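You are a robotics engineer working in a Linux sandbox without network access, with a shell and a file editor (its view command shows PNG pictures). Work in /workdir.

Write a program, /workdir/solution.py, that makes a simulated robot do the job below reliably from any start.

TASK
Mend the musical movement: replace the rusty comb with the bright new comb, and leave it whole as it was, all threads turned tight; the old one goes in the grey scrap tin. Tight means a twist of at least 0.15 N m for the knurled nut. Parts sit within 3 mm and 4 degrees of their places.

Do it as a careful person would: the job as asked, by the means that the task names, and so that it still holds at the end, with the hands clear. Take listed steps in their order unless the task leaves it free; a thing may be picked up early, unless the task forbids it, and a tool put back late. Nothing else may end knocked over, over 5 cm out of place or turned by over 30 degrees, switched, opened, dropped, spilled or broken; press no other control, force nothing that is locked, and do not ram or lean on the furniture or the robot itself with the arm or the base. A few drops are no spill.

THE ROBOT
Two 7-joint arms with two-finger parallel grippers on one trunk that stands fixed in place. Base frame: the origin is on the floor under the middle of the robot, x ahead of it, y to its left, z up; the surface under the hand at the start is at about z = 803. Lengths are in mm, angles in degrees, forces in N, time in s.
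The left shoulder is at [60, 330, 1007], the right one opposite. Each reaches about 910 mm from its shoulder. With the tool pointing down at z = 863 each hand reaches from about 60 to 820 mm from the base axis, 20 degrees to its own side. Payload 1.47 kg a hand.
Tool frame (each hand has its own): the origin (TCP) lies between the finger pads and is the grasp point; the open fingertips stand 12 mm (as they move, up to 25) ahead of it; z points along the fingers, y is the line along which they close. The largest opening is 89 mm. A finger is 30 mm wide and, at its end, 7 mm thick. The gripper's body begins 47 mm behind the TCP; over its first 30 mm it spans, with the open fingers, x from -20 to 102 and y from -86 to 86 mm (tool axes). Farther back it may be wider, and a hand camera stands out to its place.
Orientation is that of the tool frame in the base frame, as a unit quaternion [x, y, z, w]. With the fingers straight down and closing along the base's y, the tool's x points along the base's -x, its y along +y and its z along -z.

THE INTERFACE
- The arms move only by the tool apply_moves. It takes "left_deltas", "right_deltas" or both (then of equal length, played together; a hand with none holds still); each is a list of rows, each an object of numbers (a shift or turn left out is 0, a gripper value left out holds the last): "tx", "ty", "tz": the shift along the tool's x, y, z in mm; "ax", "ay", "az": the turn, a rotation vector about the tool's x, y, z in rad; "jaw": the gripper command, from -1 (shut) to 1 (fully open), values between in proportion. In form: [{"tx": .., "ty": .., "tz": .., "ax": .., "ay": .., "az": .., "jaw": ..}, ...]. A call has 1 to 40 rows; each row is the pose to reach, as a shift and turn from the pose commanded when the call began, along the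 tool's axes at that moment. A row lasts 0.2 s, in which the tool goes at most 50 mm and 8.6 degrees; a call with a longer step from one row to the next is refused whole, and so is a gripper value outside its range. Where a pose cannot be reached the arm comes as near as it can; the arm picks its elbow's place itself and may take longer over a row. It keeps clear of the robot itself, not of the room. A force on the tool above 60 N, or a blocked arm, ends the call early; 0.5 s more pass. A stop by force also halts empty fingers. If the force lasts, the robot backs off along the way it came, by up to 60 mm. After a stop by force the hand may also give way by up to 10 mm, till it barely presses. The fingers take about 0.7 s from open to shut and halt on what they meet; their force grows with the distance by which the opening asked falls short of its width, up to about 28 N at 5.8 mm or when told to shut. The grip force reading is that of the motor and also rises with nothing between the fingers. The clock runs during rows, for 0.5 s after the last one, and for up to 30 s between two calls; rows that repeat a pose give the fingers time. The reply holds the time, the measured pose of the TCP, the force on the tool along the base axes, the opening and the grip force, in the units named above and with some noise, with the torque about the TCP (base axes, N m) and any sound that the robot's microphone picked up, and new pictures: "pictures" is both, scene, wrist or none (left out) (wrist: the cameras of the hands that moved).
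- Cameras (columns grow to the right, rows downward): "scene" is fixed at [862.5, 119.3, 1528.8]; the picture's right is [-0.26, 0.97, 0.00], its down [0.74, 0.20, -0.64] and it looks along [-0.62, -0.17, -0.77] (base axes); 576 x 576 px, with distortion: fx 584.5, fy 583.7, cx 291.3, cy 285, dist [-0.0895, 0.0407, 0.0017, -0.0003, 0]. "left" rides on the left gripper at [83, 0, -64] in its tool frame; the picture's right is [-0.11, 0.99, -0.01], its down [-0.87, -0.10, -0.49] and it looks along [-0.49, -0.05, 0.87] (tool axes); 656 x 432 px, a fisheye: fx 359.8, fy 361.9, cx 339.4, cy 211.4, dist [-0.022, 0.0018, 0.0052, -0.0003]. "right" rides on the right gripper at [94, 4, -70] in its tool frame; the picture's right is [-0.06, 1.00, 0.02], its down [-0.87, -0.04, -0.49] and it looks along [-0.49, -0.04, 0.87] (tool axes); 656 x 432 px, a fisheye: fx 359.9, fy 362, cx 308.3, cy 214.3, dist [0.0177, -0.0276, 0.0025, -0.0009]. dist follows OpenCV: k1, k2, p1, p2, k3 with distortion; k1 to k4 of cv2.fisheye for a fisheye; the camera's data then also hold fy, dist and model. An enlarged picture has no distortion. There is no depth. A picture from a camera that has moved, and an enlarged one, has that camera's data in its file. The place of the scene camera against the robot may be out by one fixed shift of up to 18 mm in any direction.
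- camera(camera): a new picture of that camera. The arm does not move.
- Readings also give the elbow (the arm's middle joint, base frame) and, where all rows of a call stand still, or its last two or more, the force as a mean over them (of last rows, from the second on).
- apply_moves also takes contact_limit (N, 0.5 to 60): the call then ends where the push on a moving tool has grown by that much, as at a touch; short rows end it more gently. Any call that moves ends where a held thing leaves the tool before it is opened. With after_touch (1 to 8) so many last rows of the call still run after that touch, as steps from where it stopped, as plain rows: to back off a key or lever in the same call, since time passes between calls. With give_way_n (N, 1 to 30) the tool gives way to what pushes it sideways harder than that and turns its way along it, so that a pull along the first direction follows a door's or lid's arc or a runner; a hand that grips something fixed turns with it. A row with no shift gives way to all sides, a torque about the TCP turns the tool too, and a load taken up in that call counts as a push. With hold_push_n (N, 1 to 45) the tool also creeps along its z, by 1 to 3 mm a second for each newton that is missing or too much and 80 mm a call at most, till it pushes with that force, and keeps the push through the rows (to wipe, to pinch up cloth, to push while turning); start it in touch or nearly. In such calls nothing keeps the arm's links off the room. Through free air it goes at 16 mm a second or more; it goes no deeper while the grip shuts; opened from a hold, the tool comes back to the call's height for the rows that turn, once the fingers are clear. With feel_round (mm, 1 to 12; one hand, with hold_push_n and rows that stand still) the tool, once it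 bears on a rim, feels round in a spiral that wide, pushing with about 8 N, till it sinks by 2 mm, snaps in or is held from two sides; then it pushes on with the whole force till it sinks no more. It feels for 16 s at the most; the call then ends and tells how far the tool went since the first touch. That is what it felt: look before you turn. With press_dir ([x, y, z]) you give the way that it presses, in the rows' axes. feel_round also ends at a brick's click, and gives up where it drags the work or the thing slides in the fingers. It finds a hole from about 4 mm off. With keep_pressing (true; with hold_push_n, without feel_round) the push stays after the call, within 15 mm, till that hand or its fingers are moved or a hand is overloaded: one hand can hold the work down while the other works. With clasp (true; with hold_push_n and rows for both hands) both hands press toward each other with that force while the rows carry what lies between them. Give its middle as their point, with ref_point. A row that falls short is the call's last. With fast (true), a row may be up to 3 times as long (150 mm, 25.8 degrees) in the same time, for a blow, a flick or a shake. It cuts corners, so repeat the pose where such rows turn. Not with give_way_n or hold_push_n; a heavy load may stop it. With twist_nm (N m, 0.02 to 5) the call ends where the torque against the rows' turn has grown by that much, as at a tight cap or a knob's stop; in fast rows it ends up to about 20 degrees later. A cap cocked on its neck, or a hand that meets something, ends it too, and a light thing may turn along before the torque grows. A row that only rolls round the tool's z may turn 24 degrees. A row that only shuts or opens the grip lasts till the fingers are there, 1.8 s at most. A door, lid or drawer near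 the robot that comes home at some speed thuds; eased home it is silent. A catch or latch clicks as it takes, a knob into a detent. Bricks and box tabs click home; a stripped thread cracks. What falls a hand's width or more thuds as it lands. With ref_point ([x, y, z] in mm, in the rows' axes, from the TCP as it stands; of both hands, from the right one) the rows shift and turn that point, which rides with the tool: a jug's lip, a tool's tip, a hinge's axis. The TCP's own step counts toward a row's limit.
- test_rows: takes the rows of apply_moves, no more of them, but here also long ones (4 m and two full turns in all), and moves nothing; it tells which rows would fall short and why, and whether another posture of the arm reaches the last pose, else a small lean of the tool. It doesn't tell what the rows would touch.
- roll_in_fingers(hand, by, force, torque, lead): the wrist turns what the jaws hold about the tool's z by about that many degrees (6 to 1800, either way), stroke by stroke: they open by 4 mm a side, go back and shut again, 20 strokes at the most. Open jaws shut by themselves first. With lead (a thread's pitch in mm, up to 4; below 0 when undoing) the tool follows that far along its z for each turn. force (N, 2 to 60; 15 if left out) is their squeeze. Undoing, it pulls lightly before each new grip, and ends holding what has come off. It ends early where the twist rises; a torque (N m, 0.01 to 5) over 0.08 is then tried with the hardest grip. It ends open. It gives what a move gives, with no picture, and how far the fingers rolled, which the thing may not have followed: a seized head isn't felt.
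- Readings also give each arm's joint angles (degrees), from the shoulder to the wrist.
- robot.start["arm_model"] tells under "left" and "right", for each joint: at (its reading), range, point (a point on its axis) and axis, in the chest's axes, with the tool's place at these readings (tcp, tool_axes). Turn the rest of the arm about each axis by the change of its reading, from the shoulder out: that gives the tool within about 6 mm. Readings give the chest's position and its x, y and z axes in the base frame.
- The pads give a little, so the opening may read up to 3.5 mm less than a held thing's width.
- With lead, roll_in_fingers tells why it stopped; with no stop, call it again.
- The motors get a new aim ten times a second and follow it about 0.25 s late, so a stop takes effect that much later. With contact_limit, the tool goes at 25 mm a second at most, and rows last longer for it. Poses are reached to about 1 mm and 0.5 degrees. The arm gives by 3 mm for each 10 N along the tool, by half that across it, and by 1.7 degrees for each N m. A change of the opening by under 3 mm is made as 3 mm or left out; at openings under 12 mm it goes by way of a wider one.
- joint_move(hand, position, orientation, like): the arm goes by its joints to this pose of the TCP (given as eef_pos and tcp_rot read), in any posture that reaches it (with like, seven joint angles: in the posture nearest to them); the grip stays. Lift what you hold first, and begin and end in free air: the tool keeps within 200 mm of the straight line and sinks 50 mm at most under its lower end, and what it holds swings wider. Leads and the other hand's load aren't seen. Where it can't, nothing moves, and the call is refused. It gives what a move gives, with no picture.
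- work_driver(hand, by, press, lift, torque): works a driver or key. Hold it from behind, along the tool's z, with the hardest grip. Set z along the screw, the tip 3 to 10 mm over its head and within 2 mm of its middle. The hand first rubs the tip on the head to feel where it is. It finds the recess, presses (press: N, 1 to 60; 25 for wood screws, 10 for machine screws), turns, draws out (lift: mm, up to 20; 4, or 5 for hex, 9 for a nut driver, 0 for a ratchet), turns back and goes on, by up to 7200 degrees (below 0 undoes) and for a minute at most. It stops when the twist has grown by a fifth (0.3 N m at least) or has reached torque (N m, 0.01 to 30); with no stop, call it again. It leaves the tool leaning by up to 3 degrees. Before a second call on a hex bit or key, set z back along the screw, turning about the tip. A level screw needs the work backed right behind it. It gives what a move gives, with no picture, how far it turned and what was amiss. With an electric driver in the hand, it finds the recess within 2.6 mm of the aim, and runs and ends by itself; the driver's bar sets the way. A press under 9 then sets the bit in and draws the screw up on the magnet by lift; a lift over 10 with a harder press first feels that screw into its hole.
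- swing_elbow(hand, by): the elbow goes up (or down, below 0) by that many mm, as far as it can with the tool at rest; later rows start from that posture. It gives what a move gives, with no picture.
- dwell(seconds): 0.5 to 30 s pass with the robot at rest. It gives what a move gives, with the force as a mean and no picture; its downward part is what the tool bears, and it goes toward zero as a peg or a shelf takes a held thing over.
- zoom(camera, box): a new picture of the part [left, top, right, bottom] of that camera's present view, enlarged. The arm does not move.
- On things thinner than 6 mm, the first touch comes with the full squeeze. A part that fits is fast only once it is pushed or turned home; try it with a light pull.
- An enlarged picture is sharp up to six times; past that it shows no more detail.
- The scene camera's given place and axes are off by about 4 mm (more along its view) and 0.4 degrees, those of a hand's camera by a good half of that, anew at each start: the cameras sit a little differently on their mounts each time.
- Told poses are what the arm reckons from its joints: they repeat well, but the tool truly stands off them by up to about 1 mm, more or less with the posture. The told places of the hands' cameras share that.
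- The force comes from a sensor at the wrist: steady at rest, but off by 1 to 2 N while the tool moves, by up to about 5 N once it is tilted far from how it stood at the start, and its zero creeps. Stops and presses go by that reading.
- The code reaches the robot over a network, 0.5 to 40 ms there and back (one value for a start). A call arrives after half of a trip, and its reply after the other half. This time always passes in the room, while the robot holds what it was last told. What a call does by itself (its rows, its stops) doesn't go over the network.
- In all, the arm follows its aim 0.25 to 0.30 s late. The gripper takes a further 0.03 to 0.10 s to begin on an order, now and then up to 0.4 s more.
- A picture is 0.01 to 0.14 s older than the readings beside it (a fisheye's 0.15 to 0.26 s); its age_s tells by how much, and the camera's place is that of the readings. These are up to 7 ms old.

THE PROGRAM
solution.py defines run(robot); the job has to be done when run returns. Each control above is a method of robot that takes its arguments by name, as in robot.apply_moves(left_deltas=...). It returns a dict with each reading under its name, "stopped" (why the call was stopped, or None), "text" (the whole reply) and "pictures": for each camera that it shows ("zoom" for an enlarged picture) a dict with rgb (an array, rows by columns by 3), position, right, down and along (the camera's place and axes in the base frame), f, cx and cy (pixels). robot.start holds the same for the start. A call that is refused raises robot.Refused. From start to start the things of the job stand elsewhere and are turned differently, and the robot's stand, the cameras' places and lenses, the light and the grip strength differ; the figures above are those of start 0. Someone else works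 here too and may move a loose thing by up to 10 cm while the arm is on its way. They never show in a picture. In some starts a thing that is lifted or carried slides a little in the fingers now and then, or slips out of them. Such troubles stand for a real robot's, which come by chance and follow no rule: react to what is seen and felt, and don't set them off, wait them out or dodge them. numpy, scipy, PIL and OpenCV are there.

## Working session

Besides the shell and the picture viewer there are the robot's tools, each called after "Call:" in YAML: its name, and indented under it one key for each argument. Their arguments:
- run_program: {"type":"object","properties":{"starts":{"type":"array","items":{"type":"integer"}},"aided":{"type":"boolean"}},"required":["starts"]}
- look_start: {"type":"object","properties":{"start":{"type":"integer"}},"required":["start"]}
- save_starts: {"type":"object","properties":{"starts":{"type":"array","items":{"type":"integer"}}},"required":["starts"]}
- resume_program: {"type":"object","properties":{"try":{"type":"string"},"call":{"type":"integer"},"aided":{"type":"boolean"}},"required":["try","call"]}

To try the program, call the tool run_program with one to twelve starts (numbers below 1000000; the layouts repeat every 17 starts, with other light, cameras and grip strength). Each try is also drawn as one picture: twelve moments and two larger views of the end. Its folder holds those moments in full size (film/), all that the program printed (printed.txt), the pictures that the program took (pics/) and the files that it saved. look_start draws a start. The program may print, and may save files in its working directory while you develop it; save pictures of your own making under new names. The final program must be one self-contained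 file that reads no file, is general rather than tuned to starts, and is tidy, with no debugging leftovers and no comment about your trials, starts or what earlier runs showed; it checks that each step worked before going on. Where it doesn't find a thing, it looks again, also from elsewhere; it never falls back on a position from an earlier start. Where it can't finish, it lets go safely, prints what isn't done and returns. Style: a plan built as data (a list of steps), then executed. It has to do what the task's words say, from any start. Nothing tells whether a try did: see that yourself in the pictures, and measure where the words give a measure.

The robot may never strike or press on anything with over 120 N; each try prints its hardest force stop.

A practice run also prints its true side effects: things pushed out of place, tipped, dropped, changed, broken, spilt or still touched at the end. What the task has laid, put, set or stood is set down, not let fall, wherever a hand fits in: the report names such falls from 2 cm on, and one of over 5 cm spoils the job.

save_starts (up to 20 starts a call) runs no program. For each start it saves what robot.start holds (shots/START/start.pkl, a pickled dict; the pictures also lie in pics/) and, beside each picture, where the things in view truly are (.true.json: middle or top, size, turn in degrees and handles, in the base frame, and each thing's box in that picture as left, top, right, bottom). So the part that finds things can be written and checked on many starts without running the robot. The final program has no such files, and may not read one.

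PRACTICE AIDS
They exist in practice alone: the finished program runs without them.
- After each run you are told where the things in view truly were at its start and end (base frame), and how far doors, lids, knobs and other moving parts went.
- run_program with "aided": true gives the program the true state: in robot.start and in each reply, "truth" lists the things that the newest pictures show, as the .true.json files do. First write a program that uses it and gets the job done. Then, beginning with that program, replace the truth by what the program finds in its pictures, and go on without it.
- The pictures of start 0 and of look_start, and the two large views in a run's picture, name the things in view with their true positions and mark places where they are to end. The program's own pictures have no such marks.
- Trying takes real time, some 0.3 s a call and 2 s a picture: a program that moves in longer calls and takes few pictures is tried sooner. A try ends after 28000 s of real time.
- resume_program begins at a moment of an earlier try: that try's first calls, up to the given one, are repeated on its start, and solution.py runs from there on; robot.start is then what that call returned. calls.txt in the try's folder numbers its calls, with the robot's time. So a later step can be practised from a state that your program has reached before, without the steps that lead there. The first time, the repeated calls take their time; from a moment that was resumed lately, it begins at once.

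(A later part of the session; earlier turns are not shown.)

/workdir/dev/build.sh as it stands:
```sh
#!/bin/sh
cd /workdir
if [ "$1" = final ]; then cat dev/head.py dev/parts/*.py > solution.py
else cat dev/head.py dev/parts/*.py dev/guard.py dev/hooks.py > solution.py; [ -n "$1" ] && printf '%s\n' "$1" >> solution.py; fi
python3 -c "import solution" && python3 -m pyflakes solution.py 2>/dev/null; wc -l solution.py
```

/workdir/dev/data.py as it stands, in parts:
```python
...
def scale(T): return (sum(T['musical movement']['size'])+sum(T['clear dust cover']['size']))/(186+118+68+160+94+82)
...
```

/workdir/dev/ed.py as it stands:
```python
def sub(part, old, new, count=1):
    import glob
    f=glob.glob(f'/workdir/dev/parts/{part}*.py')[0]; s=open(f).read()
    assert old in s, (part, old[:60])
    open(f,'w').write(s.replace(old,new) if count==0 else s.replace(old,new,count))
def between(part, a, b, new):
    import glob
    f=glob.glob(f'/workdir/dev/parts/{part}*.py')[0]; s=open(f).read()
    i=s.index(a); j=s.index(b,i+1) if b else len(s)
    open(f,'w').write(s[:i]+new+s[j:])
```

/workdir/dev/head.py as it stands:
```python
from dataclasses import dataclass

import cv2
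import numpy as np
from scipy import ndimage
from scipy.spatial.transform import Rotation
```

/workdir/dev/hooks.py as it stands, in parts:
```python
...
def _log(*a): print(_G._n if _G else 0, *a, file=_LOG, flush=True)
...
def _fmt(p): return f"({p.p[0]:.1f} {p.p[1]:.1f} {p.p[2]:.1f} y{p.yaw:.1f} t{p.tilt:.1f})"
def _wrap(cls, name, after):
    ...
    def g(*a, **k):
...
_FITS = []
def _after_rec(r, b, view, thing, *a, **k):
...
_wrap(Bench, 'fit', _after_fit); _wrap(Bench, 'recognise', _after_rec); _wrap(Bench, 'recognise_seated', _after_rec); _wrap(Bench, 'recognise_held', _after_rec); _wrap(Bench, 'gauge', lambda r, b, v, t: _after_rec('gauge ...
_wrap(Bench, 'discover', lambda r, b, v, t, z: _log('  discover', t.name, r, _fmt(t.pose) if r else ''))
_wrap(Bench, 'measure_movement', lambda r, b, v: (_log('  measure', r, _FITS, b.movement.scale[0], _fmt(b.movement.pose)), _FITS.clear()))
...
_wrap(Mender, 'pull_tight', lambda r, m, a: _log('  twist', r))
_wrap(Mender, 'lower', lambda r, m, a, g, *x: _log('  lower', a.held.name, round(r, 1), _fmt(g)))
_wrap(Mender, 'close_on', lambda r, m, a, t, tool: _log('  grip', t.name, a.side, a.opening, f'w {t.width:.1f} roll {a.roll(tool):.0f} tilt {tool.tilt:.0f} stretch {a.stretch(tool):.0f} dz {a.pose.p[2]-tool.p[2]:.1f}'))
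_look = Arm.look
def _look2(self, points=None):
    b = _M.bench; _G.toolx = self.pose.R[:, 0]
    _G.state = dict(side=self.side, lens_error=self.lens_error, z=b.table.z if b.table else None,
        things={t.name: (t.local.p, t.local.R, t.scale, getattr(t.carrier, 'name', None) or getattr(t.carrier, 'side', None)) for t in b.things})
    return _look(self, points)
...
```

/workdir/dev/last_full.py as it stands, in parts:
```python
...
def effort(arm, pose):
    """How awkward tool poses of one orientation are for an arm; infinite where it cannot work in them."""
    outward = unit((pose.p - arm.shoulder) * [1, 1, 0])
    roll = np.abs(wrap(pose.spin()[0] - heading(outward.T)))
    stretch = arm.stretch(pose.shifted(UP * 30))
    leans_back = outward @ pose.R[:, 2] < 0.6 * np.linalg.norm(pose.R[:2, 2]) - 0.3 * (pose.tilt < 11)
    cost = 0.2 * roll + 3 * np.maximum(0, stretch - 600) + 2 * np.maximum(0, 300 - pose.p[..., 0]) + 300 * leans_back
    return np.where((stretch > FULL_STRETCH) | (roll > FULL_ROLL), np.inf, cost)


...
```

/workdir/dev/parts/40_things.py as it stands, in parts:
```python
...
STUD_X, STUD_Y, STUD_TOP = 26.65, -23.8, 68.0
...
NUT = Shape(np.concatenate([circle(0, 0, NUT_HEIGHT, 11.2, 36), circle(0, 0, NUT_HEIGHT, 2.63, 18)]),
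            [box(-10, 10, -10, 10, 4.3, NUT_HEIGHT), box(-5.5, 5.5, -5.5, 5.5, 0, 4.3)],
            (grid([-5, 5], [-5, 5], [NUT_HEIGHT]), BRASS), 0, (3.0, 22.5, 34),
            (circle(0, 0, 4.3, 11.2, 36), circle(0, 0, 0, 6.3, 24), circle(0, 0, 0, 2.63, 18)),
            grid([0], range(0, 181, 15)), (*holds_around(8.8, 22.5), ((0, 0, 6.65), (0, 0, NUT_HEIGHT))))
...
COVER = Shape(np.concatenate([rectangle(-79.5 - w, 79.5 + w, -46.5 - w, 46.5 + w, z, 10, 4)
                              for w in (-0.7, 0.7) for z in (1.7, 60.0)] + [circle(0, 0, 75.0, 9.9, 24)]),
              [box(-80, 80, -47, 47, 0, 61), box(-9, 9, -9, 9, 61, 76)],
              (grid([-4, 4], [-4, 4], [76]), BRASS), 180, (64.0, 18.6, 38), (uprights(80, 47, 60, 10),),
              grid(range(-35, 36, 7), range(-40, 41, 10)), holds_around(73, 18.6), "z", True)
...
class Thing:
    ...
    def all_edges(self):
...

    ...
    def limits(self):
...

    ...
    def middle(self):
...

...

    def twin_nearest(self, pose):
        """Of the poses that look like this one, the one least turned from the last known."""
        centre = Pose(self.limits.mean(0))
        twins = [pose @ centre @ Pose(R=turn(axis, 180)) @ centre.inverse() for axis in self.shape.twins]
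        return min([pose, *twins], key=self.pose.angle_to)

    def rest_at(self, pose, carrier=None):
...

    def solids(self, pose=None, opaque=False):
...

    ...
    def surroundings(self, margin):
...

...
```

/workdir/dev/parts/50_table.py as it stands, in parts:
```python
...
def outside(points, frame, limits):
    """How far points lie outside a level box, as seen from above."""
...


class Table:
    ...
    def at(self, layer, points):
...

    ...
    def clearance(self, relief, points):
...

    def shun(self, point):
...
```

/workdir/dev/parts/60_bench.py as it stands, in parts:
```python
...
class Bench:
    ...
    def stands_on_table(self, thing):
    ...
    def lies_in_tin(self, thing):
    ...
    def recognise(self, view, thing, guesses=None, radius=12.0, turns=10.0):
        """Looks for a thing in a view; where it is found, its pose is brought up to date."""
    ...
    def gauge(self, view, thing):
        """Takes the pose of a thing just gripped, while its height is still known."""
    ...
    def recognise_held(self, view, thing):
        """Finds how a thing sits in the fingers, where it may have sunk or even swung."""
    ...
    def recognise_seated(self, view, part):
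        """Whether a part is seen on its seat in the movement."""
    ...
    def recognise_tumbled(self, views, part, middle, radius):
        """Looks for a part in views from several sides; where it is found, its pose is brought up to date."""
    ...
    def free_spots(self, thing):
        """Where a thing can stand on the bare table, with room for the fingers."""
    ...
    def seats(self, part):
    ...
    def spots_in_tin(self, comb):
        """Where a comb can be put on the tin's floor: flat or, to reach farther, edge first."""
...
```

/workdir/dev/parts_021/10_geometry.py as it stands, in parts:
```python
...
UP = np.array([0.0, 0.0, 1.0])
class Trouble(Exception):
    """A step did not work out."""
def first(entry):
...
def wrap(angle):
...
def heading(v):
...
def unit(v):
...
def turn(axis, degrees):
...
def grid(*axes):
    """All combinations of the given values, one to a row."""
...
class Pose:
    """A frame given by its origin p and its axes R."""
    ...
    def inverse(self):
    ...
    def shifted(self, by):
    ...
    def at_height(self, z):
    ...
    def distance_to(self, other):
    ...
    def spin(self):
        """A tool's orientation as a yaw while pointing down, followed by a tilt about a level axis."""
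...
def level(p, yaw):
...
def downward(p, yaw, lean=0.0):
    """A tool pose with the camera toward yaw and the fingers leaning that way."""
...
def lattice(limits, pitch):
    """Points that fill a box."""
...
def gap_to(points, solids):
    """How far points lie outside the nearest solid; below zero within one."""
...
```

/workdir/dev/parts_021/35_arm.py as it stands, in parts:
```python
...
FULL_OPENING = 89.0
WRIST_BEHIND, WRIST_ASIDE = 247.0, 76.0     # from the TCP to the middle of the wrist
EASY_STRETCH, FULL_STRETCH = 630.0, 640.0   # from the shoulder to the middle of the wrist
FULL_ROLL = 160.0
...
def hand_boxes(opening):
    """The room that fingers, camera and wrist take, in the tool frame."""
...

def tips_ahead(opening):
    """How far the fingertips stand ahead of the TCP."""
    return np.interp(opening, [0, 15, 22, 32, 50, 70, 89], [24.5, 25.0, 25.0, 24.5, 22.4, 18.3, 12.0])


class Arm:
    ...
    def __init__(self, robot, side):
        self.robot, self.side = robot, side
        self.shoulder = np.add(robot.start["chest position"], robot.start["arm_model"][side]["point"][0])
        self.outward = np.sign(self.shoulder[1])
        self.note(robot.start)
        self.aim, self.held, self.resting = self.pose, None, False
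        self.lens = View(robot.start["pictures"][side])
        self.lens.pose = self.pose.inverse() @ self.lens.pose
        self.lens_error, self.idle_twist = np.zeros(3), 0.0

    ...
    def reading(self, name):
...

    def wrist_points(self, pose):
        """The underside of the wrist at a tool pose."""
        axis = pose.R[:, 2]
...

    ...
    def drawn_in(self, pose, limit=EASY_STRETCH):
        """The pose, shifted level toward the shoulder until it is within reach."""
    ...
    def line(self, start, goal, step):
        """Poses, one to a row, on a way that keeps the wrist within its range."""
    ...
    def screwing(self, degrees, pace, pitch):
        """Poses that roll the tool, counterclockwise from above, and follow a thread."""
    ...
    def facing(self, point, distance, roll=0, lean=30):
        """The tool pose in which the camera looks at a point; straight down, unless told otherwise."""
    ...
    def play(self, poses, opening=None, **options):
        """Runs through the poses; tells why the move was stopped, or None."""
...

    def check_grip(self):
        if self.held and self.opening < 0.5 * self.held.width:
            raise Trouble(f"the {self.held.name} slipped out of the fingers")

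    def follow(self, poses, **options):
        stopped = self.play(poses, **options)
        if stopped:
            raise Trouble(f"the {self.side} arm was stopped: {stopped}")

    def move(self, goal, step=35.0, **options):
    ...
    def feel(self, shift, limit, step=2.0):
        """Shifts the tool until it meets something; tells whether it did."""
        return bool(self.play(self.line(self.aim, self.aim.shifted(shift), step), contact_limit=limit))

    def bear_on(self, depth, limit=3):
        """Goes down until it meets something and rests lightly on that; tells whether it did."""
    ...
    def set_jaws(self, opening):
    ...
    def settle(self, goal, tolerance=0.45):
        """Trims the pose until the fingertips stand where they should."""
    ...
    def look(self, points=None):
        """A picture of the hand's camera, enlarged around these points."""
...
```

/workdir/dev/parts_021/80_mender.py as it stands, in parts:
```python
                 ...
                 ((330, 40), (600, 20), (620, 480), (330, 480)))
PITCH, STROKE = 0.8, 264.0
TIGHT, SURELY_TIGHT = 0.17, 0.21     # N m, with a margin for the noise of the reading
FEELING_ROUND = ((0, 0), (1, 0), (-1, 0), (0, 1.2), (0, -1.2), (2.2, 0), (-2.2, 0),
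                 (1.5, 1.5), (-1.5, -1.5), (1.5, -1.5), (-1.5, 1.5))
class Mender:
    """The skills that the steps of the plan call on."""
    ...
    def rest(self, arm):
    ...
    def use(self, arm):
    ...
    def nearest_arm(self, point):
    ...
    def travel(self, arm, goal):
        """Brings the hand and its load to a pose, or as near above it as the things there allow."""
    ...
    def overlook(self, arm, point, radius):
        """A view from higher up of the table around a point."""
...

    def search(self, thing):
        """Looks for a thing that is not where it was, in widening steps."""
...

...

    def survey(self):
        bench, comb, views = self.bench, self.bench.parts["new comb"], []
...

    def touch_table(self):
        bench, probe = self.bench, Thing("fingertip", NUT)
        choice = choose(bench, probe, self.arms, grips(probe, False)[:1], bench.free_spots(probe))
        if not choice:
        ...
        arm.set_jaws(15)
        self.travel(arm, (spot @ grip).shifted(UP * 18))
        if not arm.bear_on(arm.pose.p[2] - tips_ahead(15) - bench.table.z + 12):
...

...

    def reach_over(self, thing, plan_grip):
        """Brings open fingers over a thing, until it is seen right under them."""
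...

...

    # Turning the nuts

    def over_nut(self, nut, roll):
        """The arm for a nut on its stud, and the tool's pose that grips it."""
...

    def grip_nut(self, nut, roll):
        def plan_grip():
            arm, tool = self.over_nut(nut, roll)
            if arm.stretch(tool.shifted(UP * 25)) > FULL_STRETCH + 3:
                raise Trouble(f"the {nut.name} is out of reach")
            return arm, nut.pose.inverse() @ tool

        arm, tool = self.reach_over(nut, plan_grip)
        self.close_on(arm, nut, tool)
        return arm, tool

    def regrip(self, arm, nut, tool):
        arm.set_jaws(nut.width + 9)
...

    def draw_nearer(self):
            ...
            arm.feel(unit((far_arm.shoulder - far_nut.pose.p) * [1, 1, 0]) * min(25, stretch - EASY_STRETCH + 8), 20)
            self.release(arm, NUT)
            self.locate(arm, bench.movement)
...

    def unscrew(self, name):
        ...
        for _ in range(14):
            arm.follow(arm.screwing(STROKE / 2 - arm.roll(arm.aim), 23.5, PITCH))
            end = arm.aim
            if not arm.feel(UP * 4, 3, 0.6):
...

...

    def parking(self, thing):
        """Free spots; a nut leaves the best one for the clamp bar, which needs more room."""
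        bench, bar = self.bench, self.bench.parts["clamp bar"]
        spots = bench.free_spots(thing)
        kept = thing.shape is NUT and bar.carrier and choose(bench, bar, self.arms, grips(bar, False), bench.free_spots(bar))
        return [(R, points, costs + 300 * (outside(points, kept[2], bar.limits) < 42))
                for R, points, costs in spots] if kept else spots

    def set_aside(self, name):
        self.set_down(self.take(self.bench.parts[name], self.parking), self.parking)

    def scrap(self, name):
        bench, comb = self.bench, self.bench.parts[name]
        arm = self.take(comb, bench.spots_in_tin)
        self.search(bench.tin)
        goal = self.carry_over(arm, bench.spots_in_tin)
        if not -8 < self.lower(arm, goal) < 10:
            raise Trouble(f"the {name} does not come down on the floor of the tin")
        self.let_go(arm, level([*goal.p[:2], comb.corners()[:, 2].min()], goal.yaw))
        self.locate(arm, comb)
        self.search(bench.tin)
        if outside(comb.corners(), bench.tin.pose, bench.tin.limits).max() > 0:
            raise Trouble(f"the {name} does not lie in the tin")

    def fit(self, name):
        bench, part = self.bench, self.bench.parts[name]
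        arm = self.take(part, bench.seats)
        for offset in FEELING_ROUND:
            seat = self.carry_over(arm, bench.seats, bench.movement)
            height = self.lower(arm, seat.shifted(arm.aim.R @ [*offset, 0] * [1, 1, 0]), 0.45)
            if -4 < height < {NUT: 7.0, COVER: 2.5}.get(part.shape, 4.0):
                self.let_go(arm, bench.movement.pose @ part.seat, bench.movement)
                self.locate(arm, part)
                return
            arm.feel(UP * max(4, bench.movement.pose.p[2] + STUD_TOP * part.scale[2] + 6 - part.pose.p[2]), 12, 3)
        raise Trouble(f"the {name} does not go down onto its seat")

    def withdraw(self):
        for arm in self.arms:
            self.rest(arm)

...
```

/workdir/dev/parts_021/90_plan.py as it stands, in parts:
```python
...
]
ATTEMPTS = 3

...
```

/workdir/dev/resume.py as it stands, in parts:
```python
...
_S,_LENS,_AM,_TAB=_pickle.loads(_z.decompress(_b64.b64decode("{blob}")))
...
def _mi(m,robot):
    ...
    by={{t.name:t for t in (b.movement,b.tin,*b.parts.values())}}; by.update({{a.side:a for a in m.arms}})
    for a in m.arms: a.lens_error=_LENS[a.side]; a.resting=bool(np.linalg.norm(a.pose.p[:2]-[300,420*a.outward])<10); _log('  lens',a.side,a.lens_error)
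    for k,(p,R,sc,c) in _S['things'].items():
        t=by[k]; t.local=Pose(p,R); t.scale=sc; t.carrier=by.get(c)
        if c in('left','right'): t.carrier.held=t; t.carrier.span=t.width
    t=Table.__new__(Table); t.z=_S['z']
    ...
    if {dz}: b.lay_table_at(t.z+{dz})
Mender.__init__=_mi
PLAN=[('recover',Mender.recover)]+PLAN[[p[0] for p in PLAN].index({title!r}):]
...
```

```bash
cd /workdir/dev; cat > parts/70_reach.py <<'E'


# ------------------------------------------------------ choosing how to grip

# The ways that up may point in the frame of a tool that leans forward, back or aside.
TOOL_UPS = np.array([(downward([0, 0, 0], 0, lean).R @ turn("x", aside))[2]
                     for lean, aside in grid(range(-30, 64, 3), range(-54, 55, 6))])
TOOL_UPS = TOOL_UPS[TOOL_UPS[:, 2] < -0.44]
TOOL_TILTS = np.degrees(np.arccos(-TOOL_UPS[:, 2]))


@dataclass(eq=False)
class Grip:
    tool: Pose              # in the frame of the thing
    width: float            # between the pads
    opening: float          # to come and to go with
    cost: float = 0.0


def way_out(tool):
    """The steepest way up between the pads."""
    return unit(UP - tool.R[2, 1] * tool.R[:, 1])


def usual_grips(thing):
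    """Grips from above on an upright thing."""
    round_grip = thing.shape is NUT or thing.shape is COVER
    leans = (0, 15, 30, 42, 50, 62) if thing.shape is COVER else (0,)
    grips = []
    for yaw, lean in grid(np.arange(0, 360, 20 if round_grip else 180), leans):
        tool = downward([0, 0, 0], yaw, lean)
        low_corner = [-15 * max(0, 1 - lean / 35), 0, thing.shape.grip[0] * thing.scale[2]]
        shift = turn("z", yaw) @ low_corner - tool([-15, 0, tips_ahead(thing.width)])
        grips.append(Grip(tool.shifted(shift), thing.width, thing.shape.grip[2], 2 * lean))
    return grips


def present_grip(arm):
    return Grip(arm.held.local.inverse(), arm.grip.width, arm.grip.opening)


def attitude_costs(thing, grip, either_way):
    """For each lean of the tool: the cost of setting the gripped thing down so, the less the more upright."""
    corners = hand_points(grip.opening, 300)
    hand = (corners @ TOOL_UPS.T - np.where(corners[:, 2:] < -35, 5, 0)).min(0)
    drop = np.maximum(0, (grip.tool.inverse()(thing.all_edges[::2, 0]) @ TOOL_UPS.T).min(0) - hand)
    cosine = np.clip(TOOL_UPS @ grip.tool.R[2], -1, 1)
    return 6 * np.degrees(np.arccos(abs(cosine) if either_way else cosine)) + TOOL_TILTS + 10 * drop + 2 * drop ** 2


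def attitudes(thing, grip, either_way):
    """Good turns, with their costs, in which to set a gripped thing down; the tool leans less from one to the next."""
    costs, options = attitude_costs(thing, grip, either_way), []
    for index in {np.argmin(np.where(TOOL_TILTS < limit, costs, np.inf)) for limit in (90, 50, 25)}:
        up = grip.tool.R @ TOOL_UPS[index]
        options.append((costs[index], turn("y", -np.degrees(np.arcsin(up[0]))) @ turn("x", heading(up[[2, 1]]))))
    return options


def tipped(goals, thing, turns):
    """Goals for an upright thing, changed for one that is turned."""
    centre, points = thing.limits.mean(0), thing.all_edges[:, 0]
    return [(R @ A, spots + R @ ((centre - A @ centre) * [1, 1, 0]) + UP * max(0, -np.min(points @ A[2])), costs + cost)
            for cost, A in turns for R, spots, costs in goals]


def effort(arm, pose):
    """How awkward tool poses of one orientation are for an arm; infinite where it cannot work in them."""
    outward = unit((pose.p - arm.shoulder) * [1, 1, 0])
    roll = np.abs(wrap(pose.spin()[0] - heading(outward.T)))
    stretch = arm.stretch(pose.shifted(UP * 30))
    lean_out = outward @ unit(pose.R[:, 2] * [1, 1, 0])
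    cost = (0.2 * roll + 3 * np.maximum(0, stretch - 600) + 2 * np.maximum(0, 300 - pose.p[..., 0])
            + pose.tilt * np.interp(lean_out, [-1, -0.3, 0.6], [9, 3, 0]) + 12 * np.maximum(0, 28 - arm.bend(pose)))
    return np.where((stretch > FULL_STRETCH) | (roll > FULL_ROLL - 0.8 * pose.tilt), np.inf, cost)


class Room:
    """The room that a hand has among all things but one."""

    def __init__(self, bench, thing):
        self.bench, self.thing, self.table = bench, thing, bench.table
        self.wide, self.close = bench.relief(8, thing), bench.relief(2, thing)
        self.known = [bench.relief(margin, thing, strangers=False) for margin in (-1, 2)]

    def crowding(self, arm, tool, opening, fingers=True):
        """The cost of coming close to other things, or of their hiding the fingers from the camera."""
        hand = hand_points(opening)
        body = np.concatenate([tool(hand[hand[:, 2] < -35]), tool(LINE_OF_SIGHT), arm.wrist_points(tool)])
        lack = self.table.at(self.wide, body) + 4 - body[:, 2]
        if fingers:
            lack = np.r_[lack, self.table.at(self.close, tool(hand)) - 1 - tool(hand)[:, 2]]
        return 300 + 5 * lack.max() + 3 * np.sum(lack > 0) if lack.max() > 0 else 0

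    def blocking(self, grip):
        """The cost of what is in the fingers' way to a grip, or has been; infinite where they cannot get there."""
        tool = self.thing.pose @ grip.tool
        hand = tool(np.concatenate([hand_points(grip.opening), hand_points(grip.opening, 3.5, -5)]))
        swept = np.concatenate([hand + way_out(tool) * back for back in (0, 7, 14)])
        hit, near = (max(0, -self.table.clearance(relief, swept)) for relief in self.known)
        hit = max(hit, -gap_to(swept, self.thing.solids()).min())
        misses = sum(tool.distance_to(miss) < 7 and np.abs(np.diag(tool.R.T @ miss.R)).min() > 0.95
                     for miss in self.bench.misses)
        return np.inf if hit > 2.5 or misses > 1 else 120 * hit + 15 * min(near, 10) + 200 * misses

    def usual_grips(self):
        """The usual grips that can be had."""
        if self.thing.carrier:
            return usual_grips(self.thing)
        grips = usual_grips(self.thing) if self.bench.stands_on_table(self.thing) else []
        return [replace(grip, cost=grip.cost + self.blocking(grip)) for grip in grips]

    def grips_at(self, middle, span):
        """Grips across a span, from all sides that lie open: a list for each orientation of the tool."""
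        width, pose = np.linalg.norm(span), self.thing.pose
        opening = min(FULL_OPENING, round(width) + 10)
        base = 1.5 * abs(middle[0]) + np.interp(width, [3, 7, 45, 85], [60, 0, 0, 100])
        for across in (unit(span), -unit(span)):
            sideways = unit(np.cross(pose.R[2] + 1e-6, across))
            for lean in range(-30, 61, 10):
                R = np.transpose([sideways, across, np.cross(sideways, across)]) @ turn("y", lean)
                tool, grips = pose @ Pose(R=R), []
                for aside, depth in grid([-10, -5, 0, 5, 10], [0, 2, 3.5, 6]) if tool.R[2, 2] < -0.48 else []:
                    inside = Pose(middle - R @ [aside, 0, tips_ahead(width) - depth], R)
                    cost = base + tool.tilt + 100 * abs(tool.R[2, 1]) + 0.3 * aside ** 2 + 2.5 * (6 - depth) ** 2
                    if (pose @ inside)(hand_points(round(width), 300))[:, 2].min() > self.table.z + 0.3:
                        grips.append(Grip(inside, width, opening, cost))
                if grips:
                    yield grips

    def any_grip(self, arms, either_way):
        """The best arm and grip for lifting a thing as it lies and turning it upright, or None."""
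        thing, options = self.thing, []
        for hold in thing.shape.holds:
            for grips in self.grips_at(*np.multiply(hold, thing.scale)):
                efforts = [(effort(arm, thing.pose @ grips[0].tool), arm) for arm in arms]
                for grip in grips if np.isfinite(min(efforts, key=first)[0]) else []:
                    cost = grip.cost + attitude_costs(thing, grip, either_way).min()
                    options += [(cost + more, arm, grip) for more, arm in efforts]
        return cheapest(options, lambda arm, grip: (
            self.blocking(grip) + self.crowding(arm, thing.pose @ grip.tool, grip.opening, fingers=False)))

    def choose(self, arms, grips, goals):
        """The best arm, grip and goal for moving the thing, or None."""
        thing, movement, options = self.thing, self.bench.movement, []
        for arm in arms:
            for grip in grips:
                cost = grip.cost
                if thing.local and thing.carrier is not arm:
                    tool = thing.pose @ grip.tool
                    cost = cost + effort(arm, tool) + self.crowding(arm, tool, grip.opening, fingers=False)
                for R, points, costs in goals if np.isfinite(cost) else []:
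                    totals = cost + costs + effort(arm, Pose(points, R) @ grip.tool)
                    options += [(totals[i], arm, grip, Pose(points[i], R)) for i in np.argsort(totals)[
                        SAMPLE_RANKS[SAMPLE_RANKS < np.isfinite(totals).sum()]]]
        return cheapest(options, lambda arm, grip, goal: self.crowding(
            arm, goal @ grip.tool, grip.opening, outside(goal.p, movement.pose, movement.limits) > 0))


def cheapest(options, surcharge):
    """The option whose cost is least once a surcharge, which takes long to reckon, is added; or None."""
    best = (np.inf,)
    for cost, *option in sorted(options, key=first)[:3000]:
        if cost < best[0]:
            best = min(best, (cost + surcharge(*option), *option), key=first)
    return best[1:] or None
E
cat > e2.py <<'E'
from ed import *
sub('70','TOOL_TILTS = np.degrees(np.arccos(-TOOL_UPS[:, 2]))\n','''TOOL_TILTS = np.degrees(np.arccos(-TOOL_UPS[:, 2]))
LINE_OF_SIGHT = np.linspace([88, 0, -66], [45, 0, -20], 6)
SAMPLE_RANKS = np.arange(14) ** 3 // 3 + 3 * np.arange(14)
''')
open('head.py','w').write(open('head.py').read().replace('import dataclass\n','import dataclass, replace\nfrom functools import lru_cache\n')) if False else None
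s=open('head.py').read().replace('import dataclass\n','import dataclass, replace\nfrom functools import lru_cache\n'); open('head.py','w').write(s)
sub('35','def tips_ahead','''@lru_cache(maxsize=64)
def hand_points(opening, pitch=13, back=-135):
    points = np.concatenate([lattice(limits, pitch) for limits in hand_boxes(opening) if limits[1, 2] > back])
    return points[points[:, 2] > back]


def tips_ahead''')
sub('35','self.aim, self.held, self.resting = self.pose, None, False','self.aim, self.grip, self.held, self.resting = self.pose, None, None, False')
sub('35','''    def wrist_points''','''    def bend(self, pose):
        """Roughly the angle between forearm and tool, with the elbow up; a straight wrist cannot steer."""
        to_wrist, stretch = pose.p - WRIST_BEHIND * pose.R[:, 2] - self.shoulder, self.stretch(pose)
        at_wrist = np.arccos(np.clip((stretch ** 2 + FOREARM ** 2 - UPPER_ARM ** 2) / (2 * FOREARM * stretch), -1, 1))
        dip = at_wrist + np.radians(FOREARM_KINK) - np.arcsin(np.clip(to_wrist[..., 2] / stretch, -1, 1))
        along = np.cos(dip) * (unit(to_wrist * [1, 1, 0]) @ pose.R[:, 2]) - np.sin(dip) * pose.R[2, 2]
        return np.degrees(np.arccos(np.clip(along, -1, 1)))

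    def wrist_points''')
sub('35','EASY_STRETCH, FULL','UPPER_ARM, FOREARM, FOREARM_KINK = 298.0, 351.0, 13.0\nEASY_STRETCH, FULL')
between('35','    def check_grip','    def follow','''    def check_grip(self):
        if self.held and self.opening < 0.4 * self.grip.width:
            thing, self.held = self.held, None
            thing.rest_at(thing.pose)
            thing.lost = True
            raise Trouble(f"the {thing.name} slipped out of the fingers")

''')
# ---- mender
between('80','    def search(self','    def survey','''    def look_round(self, part, point, radius):
        """Looks from three sides for a part near a point; tells whether it is there."""
        table, arm, views = self.bench.table, self.nearest_arm(point), []
        point, span = np.array([point[0], point[1], table.z]), radius + 0.7 * part.limits[1, 0]
        for roll, lean in ((0, 30), (-90, 0), (90, 0)):
            self.travel(arm, arm.drawn_in(arm.facing(point + UP * 25, 280 if part.shape is COVER else 220, roll, lean)))
            arm.set_jaws(FULL_OPENING)
            views.append(arm.look(point + grid([-span, span], [-span, span], [0, 60])))
        return self.bench.recognise_tumbled(views, part, point, radius)

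    def stations(self, point):
        """Points on the table around a point, the nearest first."""
        table = self.bench.table
        points = point + sorted(grid([0, -150, 150], [0, -150, 150], [0]), key=np.linalg.norm)
        return points[table.at(table.inland, points) > -70]

    def search_level(self, thing, stations):
        """Looks for a thing that stands on the table; tells whether it is found."""
        bench, yaw = self.bench, thing.pose.yaw
        for point in stations:
            view = self.overlook(self.nearest_arm(point), point, 110 + 0.6 * thing.limits[1, 0])
            if bench.recognise(view, thing, [level([*point[:2], bench.table.z], yaw)], 125,
                               60 if thing is bench.movement else 180):
                return True
        return False

    def search(self, thing):
        """Looks for a thing that is not where it was, in widening steps."""
        stations, is_part = self.stations(thing.middle), thing.name in self.bench.parts
        if not thing.lost and self.search_level(thing, stations[:1] if is_part else stations):
            return
        for point in stations if is_part else []:
            thing.lost = not (self.look_round(thing, point, 100) and self.look_round(thing, thing.middle, 28))
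            if not thing.lost:
                return
        raise Trouble(f"the {thing.name} is not to be seen")

    def locate(self, arm, thing):
        """Looks at a thing from where the hand is; tells whether it is seen there, else searches for it."""
        bench = self.bench
        base = thing.carrier or thing
        view = arm.look(base.surroundings(18))
        if not bench.recognise(view, base):
            self.search(base)
        elif base is thing or bench.recognise_seated(view, thing):
            return True
        else:
            thing.lost = True
            self.search(thing)
        return False

''')
sub('80','''        choice = choose(bench, probe, self.arms, grips(probe, False)[:1], bench.free_spots(probe))''','''        choice = Room(bench, probe).choose(self.arms, usual_grips(probe)[:1], bench.free_spots(probe))''')
sub('80','(spot @ grip).shifted','(spot @ grip.tool).shifted')
between('80','    def reach_over','    # Turning the nuts','''    def hover(self, arm, thing, grip):
        """Brings open fingers over a thing."""
        self.use(arm)
        arm.set_jaws(grip.opening)
        tool = thing.pose @ grip.tool
        self.travel(arm, tool.shifted(way_out(tool) * ENTRY))

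    def still_there(self, arm, thing):
        expected = thing.pose
        return self.locate(arm, thing) and expected.distance_to(thing.pose) < 8

    def line_up(self, arm, tool, tolerance):
        above = tool.at_height(arm.aim.p[2])
        arm.move(above)
        arm.settle(above, tolerance)

    def close_on(self, arm, thing, grip):
        """Lowers the fingers around a thing and shuts them; gives the tool's pose."""
        tool, arm.grip = thing.pose @ grip.tool, grip
        entry = tool.shifted(way_out(tool) * ENTRY)
        self.bench.misses.append(tool)
        self.line_up(arm, entry, 1.0)
        trim = arm.aim.p[2] - arm.pose.p[2]
        if arm.feel_along([entry.shifted(UP * trim), tool.shifted(UP * trim)], 4):
            if arm.pose.p[2] > tool.p[2] + 2.5:
                raise Trouble(f"the fingers met something on their way to the {thing.name}")
            tool = tool.at_height(max(tool.p[2], arm.pose.p[2] + 0.6))
        arm.settle(tool, 0.6)
        self.shut_on(arm, thing)
        self.bench.misses.pop()
        return tool

    def shut_on(self, arm, thing):
        arm.idle_twist = arm.reading("moment")[2]
        arm.set_jaws(0)
        if not max(1.5, arm.grip.width - 3.5) < arm.opening < arm.grip.width + 2.5:
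            raise Trouble(f"the fingers did not close on the {thing.name}")

    def lift(self, arm, thing):
        """Draws a gripped thing gently up, until it is clear of what is under and beside it."""
        table = self.bench.table
        thing.rest_at(thing.pose, arm)
        arm.held = thing
        if not thing.lost:
            self.bench.gauge(arm.look(thing.surroundings(14)), thing)
        relief = self.bench.relief(2, strangers=False)
        for _ in range(3):
            if not arm.feel(UP * max(1, 5 - table.clearance(relief, thing.pose(lattice(thing.limits, 4)))), 7, 3):
                return
        raise Trouble(f"the {thing.name} does not come free")

    def plan_pick(self, thing, goals):
        """The arm and the usual grip with which a thing can go straight to one of the goals, or None."""
        if thing.lost:
            self.search(thing)
        room = Room(self.bench, thing)
        grips = room.usual_grips()
        return room.choose(self.arms, grips, goals(thing)) if grips else None

    def retrieve(self, thing, goals, either_way=False):
        """Picks a thing up however it lies, and sets it down at a goal, as nearly upright as can be."""
        choice = Room(self.bench, thing).any_grip(self.arms, either_way)
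        if not choice:
            raise Trouble(f"the {thing.name} lies where the fingers cannot take it")
        arm, grip = choice
        thing.lost = True
        self.hover(arm, thing, grip)
        self.close_on(arm, thing, grip)
        self.lift(arm, thing)
        self.set_down(arm, goals, either_way)

    def take(self, thing, goals):
        """Picks a thing up for these goals; it goes by way of a free spot where its usual grip cannot do."""
        for _ in range(8):
            if thing.carrier in self.arms:
                arm = thing.carrier
                if not thing.lost and Room(self.bench, thing).choose([arm], [present_grip(arm)], goals(thing)):
                    return arm
                self.set_down(arm, self.halfway)
            choice = self.plan_pick(thing, goals) or self.plan_pick(thing, self.halfway)
            if not choice:
                self.retrieve(thing, self.halfway)
                continue
            arm, grip, _ = choice
            self.hover(arm, thing, grip)
            if self.still_there(arm, thing):
                self.close_on(arm, thing, grip)
                self.lift(arm, thing)
        raise Trouble(f"the {thing.name} cannot be brought to its place")

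    def halfway(self, thing):
        """Free spots that cost the less, the better both arms reach them."""
        return [(R, points, costs + 5 * np.maximum(
            0, np.max([np.linalg.norm((points - arm.shoulder)[:, :2], axis=1) for arm in self.arms], 0) - 660))
            for R, points, costs in self.bench.free_spots(thing)]

    def carry_over(self, arm, goals):
        """Brings a held thing over the best of the goals, and gives that one."""
        choice = Room(self.bench, arm.held).choose([arm], [present_grip(arm)], goals)
        if not choice:
            raise Trouble(f"no place for the {arm.held.name} is within reach")
        _, grip, goal = choice
        self.travel(arm, goal @ grip.tool)
        return goal

    def carry_over_seat(self, arm):
        """Brings a held part over its seat, with its grip and the movement seen afresh; gives the seat."""
        bench, part, movement = self.bench, arm.held, self.bench.movement
        for _ in range(5):
            seat, expected = self.carry_over(arm, bench.seats(part)), movement.pose
            if not bench.recognise_held(arm.look(part.surroundings(14)), part):
                part.lost = True
                raise Trouble(f"the {part.name} is not seen clearly between the fingers")
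            if not bench.recognise(arm.look(movement.surroundings(14)), movement):
                self.search(movement)
            elif expected.distance_to(movement.pose) < 10:
                return movement.pose @ expected.inverse() @ seat
        raise Trouble("the movement is not seen under the hand")

    def lower(self, arm, goal, tolerance=1.5):
        """Lowers the held thing until it bears on something; gives its height over the goal."""
        thing = arm.held
        self.line_up(arm, goal @ thing.local.inverse(), tolerance)
        met = arm.bear_on(thing.pose.p[2] - goal.p[2] + 5)
        return thing.pose.p[2] - goal.p[2] if met else -np.inf

    def release(self, arm):
        """Opens the fingers and draws them away."""
        arm.set_jaws(arm.grip.opening)
        arm.grip = None
        if way_out(arm.aim)[2] < 0.99:
            arm.feel(way_out(arm.aim) * 2 * ENTRY, 8, 4)
        self.travel(arm, arm.aim)

    def let_go(self, arm, pose, carrier=None):
        thing, arm.held = arm.held, None
        thing.rest_at(pose, carrier)
        self.release(arm)

    def set_down(self, arm, goals, either_way=False):
        """Sets a held thing down at one of the goals and looks how it lies."""
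        thing = arm.held
        turns = attitudes(thing, present_grip(arm), either_way) if thing.lost else [(0, np.eye(3))]
        for _ in range(4):
            goal = self.carry_over(arm, tipped(goals(thing), thing, turns))
            if -8 < self.lower(arm, goal) < 14:
                if thing.lost:
                    self.let_go(arm, goal)
                    return self.search(thing)
                self.let_go(arm, level([*goal.p[:2], thing.corners(goal)[:, 2].min()], goal.yaw))
                return self.locate(arm, thing)
            self.bench.table.shun(goal.p)
        raise Trouble(f"no firm place is found for the {thing.name}")

''')
between('80','    def grip_nut','    def regrip','''    def grip_nut(self, nut, roll):
        for _ in range(5):
            arm, tool = self.over_nut(nut, roll)
            if arm.stretch(tool.shifted(UP * 25)) > FULL_STRETCH + 3:
                raise Trouble(f"the {nut.name} is out of reach")
            grip = Grip(nut.pose.inverse() @ tool, nut.width, NUT.grip[2])
            self.hover(arm, nut, grip)
            if self.still_there(arm, nut):
                return arm, self.close_on(arm, nut, grip)
        raise Trouble(f"the {nut.name} is not seen under the fingers")

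''')
sub('80','self.release(arm, NUT)','self.release(arm)',0)
sub('80','''            arm.follow(arm.screwing(STROKE / 2 - arm.roll(arm.aim), 23.5, PITCH))
''','''            arm.follow(arm.screwing(STROKE / 2 - arm.roll(arm.aim), 23.5, PITCH), twist_nm=0.16)
''')
sub('80','PITCH, STROKE = 0.8, 264.0\nTIGHT, SURELY_TIGHT = 0.17, 0.21','PITCH, STROKE, ENTRY = 0.8, 264.0, 14.0\nTIGHT, SURELY_TIGHT = 0.165, 0.21')
between('80','    def parking',None,'''    def parking(self, thing):
        """Free spots; a nut leaves the best one for the clamp bar, which needs more room."""
        bench, bar = self.bench, self.bench.parts["clamp bar"]
        spots, kept = bench.free_spots(thing), None
        if thing.shape is NUT and bar.carrier:
            kept = Room(bench, bar).choose(self.arms, usual_grips(bar), bench.free_spots(bar))
        return [(R, points, costs + 300 * (outside(points, kept[2], bar.limits) < 50))
                for R, points, costs in spots] if kept else spots

    def set_aside(self, name):
        part = self.bench.parts[name]
        for _ in range(6):
            if part.carrier:
                self.set_down(self.take(part, self.parking), self.parking)
            elif self.plan_pick(part, self.halfway):
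                return
            elif not part.carrier:
                self.retrieve(part, self.halfway)
        raise Trouble(f"the {name} does not come to stand on the table")

    def scrap(self, name):
        bench, comb = self.bench, self.bench.parts[name]
        for _ in range(5):
            at_hand = comb.carrier or self.plan_pick(comb, self.halfway)
            if not comb.carrier:
                self.search(bench.tin)
                if bench.lies_in_tin(comb):
                    return
            if at_hand:
                arm = self.take(comb, bench.spots_in_tin)
                self.search(bench.tin)
                self.set_down(arm, bench.spots_in_tin)
            else:
                self.retrieve(comb, lambda thing: bench.spots_in_tin(thing) + [
                    (R, points, costs + 600) for R, points, costs in self.halfway(thing)], either_way=True)
        raise Trouble(f"the {name} does not lie in the tin")

    def seat(self, arm):
        """Lowers a held part onto its seat, feeling round where it does not go down at once."""
        part, movement = arm.held, self.bench.movement
        home = {NUT: 7.0, COVER: 4.5}.get(part.shape, 4.0)
        for offset in FEELING_ROUND:
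            seat = self.carry_over_seat(arm)
            height = self.lower(arm, seat.shifted(arm.aim.R @ [*offset, 0] * [1, 1, 0]), 0.45)
            stud_tops = movement.pose.p[2] + STUD_TOP * part.scale[2]
            if part.shape not in (NUT, COVER) and height > home and part.pose.p[2] < stud_tops - 5:
                arm.bear_on(height + 2, 7)        # it is on the studs and rubs
                height = part.pose.p[2] - seat.p[2]
            if -4 < height < home:
                return self.let_go(arm, movement.pose @ part.seat, movement)
            arm.feel(UP * max(4, stud_tops + 6 - part.pose.p[2]), 12, 3)
        raise Trouble(f"the {part.name} does not go down onto its seat")

    def fit(self, name):
        bench, part = self.bench, self.bench.parts[name]
        for _ in range(4):
            if part.lost and part.carrier not in self.arms:
                self.search(part)
            if part.carrier is bench.movement and part.sits_true():
                return
            arm = self.take(part, bench.seats)
            self.seat(arm)
            if not self.locate(arm, part):
                part.lost = True
        raise Trouble(f"the {name} does not sit true")

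    def withdraw(self):
        for arm in self.arms:
            self.rest(arm)

    def recover(self):
        """Frees the hands after something went wrong; what is still held stays in hand."""
        for arm in self.arms:
            if arm.grip and not arm.held:
                self.release(arm)
            elif self.bench.table and not arm.resting:
                self.travel(arm, arm.aim)

    def give_up(self):
        for arm in self.arms:
            try:
                if arm.held:
                    self.set_down(arm, self.bench.free_spots)
            finally:
                if arm.held:
                    arm.bear_on(arm.pose.p[2] - self.bench.table.z)
                    self.let_go(arm, arm.held.pose)
        self.recover()
        self.withdraw()
''')
sub('35','''        return bool(self.play(self.line(self.aim, self.aim.shifted(shift), step), contact_limit=limit))
''','''        return self.feel_along([self.aim.shifted(shift)], limit, step)

    def feel_along(self, corners, limit, step=2.0):
        poses = [pose for a, b in zip([self.aim, *corners], corners) for pose in self.line(a, b, step)]
        return bool(self.play(poses, contact_limit=limit))
''')
sub('40','    def twin_nearest','''    def sits_true(self):
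        """Whether a part on the movement is well within the limits for its place."""
        return np.hypot(*(self.local.p - self.seat.p)[:2]) < 2.2 and abs(wrap(2 * self.local.yaw)) < 2 * 2.0

    def twin_nearest''')
sub('90','ATTEMPTS = 3','ATTEMPTS = 5')
E
python3 e2.py
python3 - <<'E'
s=open('/workdir/dev/hooks.py').read()
s=s.replace("""lambda r, m, a, t, tool: _log('  grip', t.name, a.side, a.opening, f'w {t.width:.1f}""","""lambda tool, m, a, t, g: _log('  grip', t.name, a.side, a.opening, f'w {g.width:.1f}""")
s=s.replace("_wrap(Bench, 'discover'","""def _after_tumbled(r, b, views, t, mid, rad):
    best = max(_FITS or ['']); _FITS.clear(); _FITS.append(f'r{rad} best {best} up {t.pose.R[2, 2]:.2f} {getattr(t.carrier, "name", "")}'); _after_rec(r, b, views[0], t)
_wrap(Bench, 'recognise_tumbled', _after_tumbled)
_wrap(Room, 'any_grip', lambda r, room, *a: _log('  any', r and (r[0].side, f'w {r[1].width:.1f} cost {r[1].cost:.0f} block {room.blocking(r[1]):.0f}', _fmt(room.thing.pose @ r[1].tool), [round(c) for c, _ in attitudes(room.thing, r[1], a[1])]), 'cpu', round(_time.process_time())))
_wrap(Bench, 'discover'""")
s=s.replace("round(r, 1), _fmt(g)))","round(r, 1), _fmt(g), f'up {g.R[2, 2]:.2f} tool tilt {a.pose.tilt:.0f}' if g.R[2, 2] < 0.99 else ''))")
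s=s.replace("z=b.table.z if b.table else None,","z=b.table.z if b.table else None, lost=[t.name for t in b.things if t.lost],")
open('/workdir/dev/hooks.py','w').write(s)
s=open('/workdir/dev/resume.py').read()
s=s.replace("t.carrier.held=t; t.carrier.span=t.width","t.carrier.held=t; t.carrier.grip=usual_grips(t)[0]\n        t.lost=k in _S.get('lost',())")
s=s.replace("Mender.__init__=_mi","""    for a in m.arms:
        try: a.check_grip()
        except Trouble: pass
Mender.__init__=_mi""")
open('/workdir/dev/resume.py','w').write(s)
E
sh build.sh x=1; cat lib.py; grep -B3 -A1 -m1 'slipped' ../runs/021_start176/log.txt ../runs/020_start1{57,60,63}/log.txt ../runs/018_start129/log.txt| cut -c9-150
```

```text
1892 solution.py
import glob as _g
from rec import *
for _f in ['/workdir/dev/head.py']+sorted(_g.glob('/workdir/dev/parts/*.py')): exec(compile(open(_f).read(),_f,'exec'))
def truths(R):
    T={}
    for r in R:
        for t in r['truth'] or []: T.setdefault(t['name'],t)
    return T
def tool(s,side): return Pose(s[side+'_eef_pos'],Rotation.from_quat(s[side+'_tcp_rot']).as_matrix())
def draw(v,edges,solids=(),col=(0,255,0),im=None,k=1):
    if im is None: im=cv2.resize(v.rgb,None,fx=k,fy=k,interpolation=cv2.INTER_CUBIC)
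    m=edges.mean(1); ok=v.sees(m,solids)
    for p in v.project(m[ok])[0]: cv2.circle(im,tuple((((p+.5)*k-.5)*16).round().astype(int).tolist()),14,col,-1,cv2.LINE_AA,4)
    return im
021_start176/log.txt-128   grip second nut left 22.7 w 23.1 roll -132 tilt 0 stretch 512 dz -0.3
021_start176/log.txt-168   see second nut gauge 0.85 (594.4 122.8 865.5 y-157.5 t0.3) hue -0.87 inhand (0.2 -0.1 27.9 y-91.8 t0.3) ERR -0.4 -0
021_start176/log.txt-169 STEP set the second nut aside t 341.3 real 609 cpu 55
021_start176/log.txt:170 TROUBLE the second nut slipped out of the fingers
021_start176/log.txt-176   see second nut False 0.00 0.00 (541.8 24.2 797.1 y155.9 t0.0) hue -0.19  ERR -40.2 33.9 0.1 y81 T180

020_start157/log.txt-206   see rusty comb True 0.73 (598.3 -189.7 837.3 y152.3 t0.0) hue -0.76 local (0.0 -0.0 0.0 y0.0 t0.0) ERR 1.2 0.8 2.3 
020_start157/log.txt-210   grip rusty comb right 21.6 w 21.4 roll -42 tilt 0 stretch 492 dz -0.0
020_start157/log.txt-211   see rusty comb gauge 1.008 0.76 (597.9 -189.6 837.3 y152.4 t0.0) hue -0.72 local (0.4 0.1 0.0 y0.1 t0.0) ERR 1.3 -0
020_start157/log.txt:213 TROUBLE the rusty comb slipped out of the fingers
020_start157/log.txt-222   see rusty comb False 0.33 0.40 (488.7 -160.2 797.0 y150.7 t0.0) hue -0.58  ERR 37.1 -52.8 2.0 y43 T180

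020_start160/log.txt-271   see clamp bar True 0.89 (702.7 229.0 802.3 y42.8 t0.0) hue -1.36  ERR 1.9 -0.4 1.3 y-0 T0
020_start160/log.txt-274   grip clamp bar left 15.6 w 15.5 roll 52 tilt 0 stretch 578 dz 0.1
020_start160/log.txt-275   see clamp bar gauge 0.985 0.89 (703.1 228.8 802.3 y43.1 t0.0) hue -1.42  ERR 1.4 -0.2 1.3 y0 T0
020_start160/log.txt:277 TROUBLE the clamp bar slipped out of the fingers
020_start160/log.txt-283   see clamp bar False 0.00 0.00 0.00 0.00 (665.2 135.3 802.3 y-52.2 t0.0) hue -1.21  ERR 37.4 -36.2 1.3 y-163 T26

020_start163/log.txt-189   see clamp bar True 0.73 (563.1 -55.6 850.6 y165.4 t0.0) hue -1.26 local (0.0 -0.0 0.0 y0.0 t0.0) ERR 1.2 -0.3 1.6 y
020_start163/log.txt-192   grip clamp bar left 15.0 w 14.8 roll 23 tilt 0 stretch 570 dz 0.5
020_start163/log.txt-193   see clamp bar gauge 0.999 0.86 (562.8 -55.6 850.6 y165.1 t0.0) hue -1.38 local (0.3 0.1 0.0 y-0.2 t0.0) ERR 0.6 0.6
020_start163/log.txt:195 TROUBLE the clamp bar slipped out of the fingers
020_start163/log.txt-204   see clamp bar False 0.00 (436.2 -21.5 801.5 y140.7 t0.0) hue 0.05  ERR -18.1 13.0 1.5 y-73 T78

018_start129/log.txt-218   see rusty comb True 0.76 (563.2 -54.3 840.3 y165.2 t0.0) hue -0.69 local (0.0 -0.0 -0.0 y0.0 t0.0) ERR 0.6 0.3 2.3 
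018_start129/log.txt-222   grip rusty comb left 20.5 w 20.2 roll 23 tilt 0 stretch 568 dz -0.5
018_start129/log.txt-223   see rusty comb gauge 1.014 0.71 (563.5 -54.6 840.3 y165.3 t0.0) hue -0.64 local (-0.4 0.2 -0.0 y0.1 t0.0) ERR 1.0 0
018_start129/log.txt:225 TROUBLE the rusty comb slipped out of the fingers
018_start129/log.txt-231   see rusty comb False 0.14 0.09 0.16 (472.7 -72.7 802.2 y167.5 t0.0) hue -0.78  ERR -39.5 -36.6 -22.8 y3 T128
```

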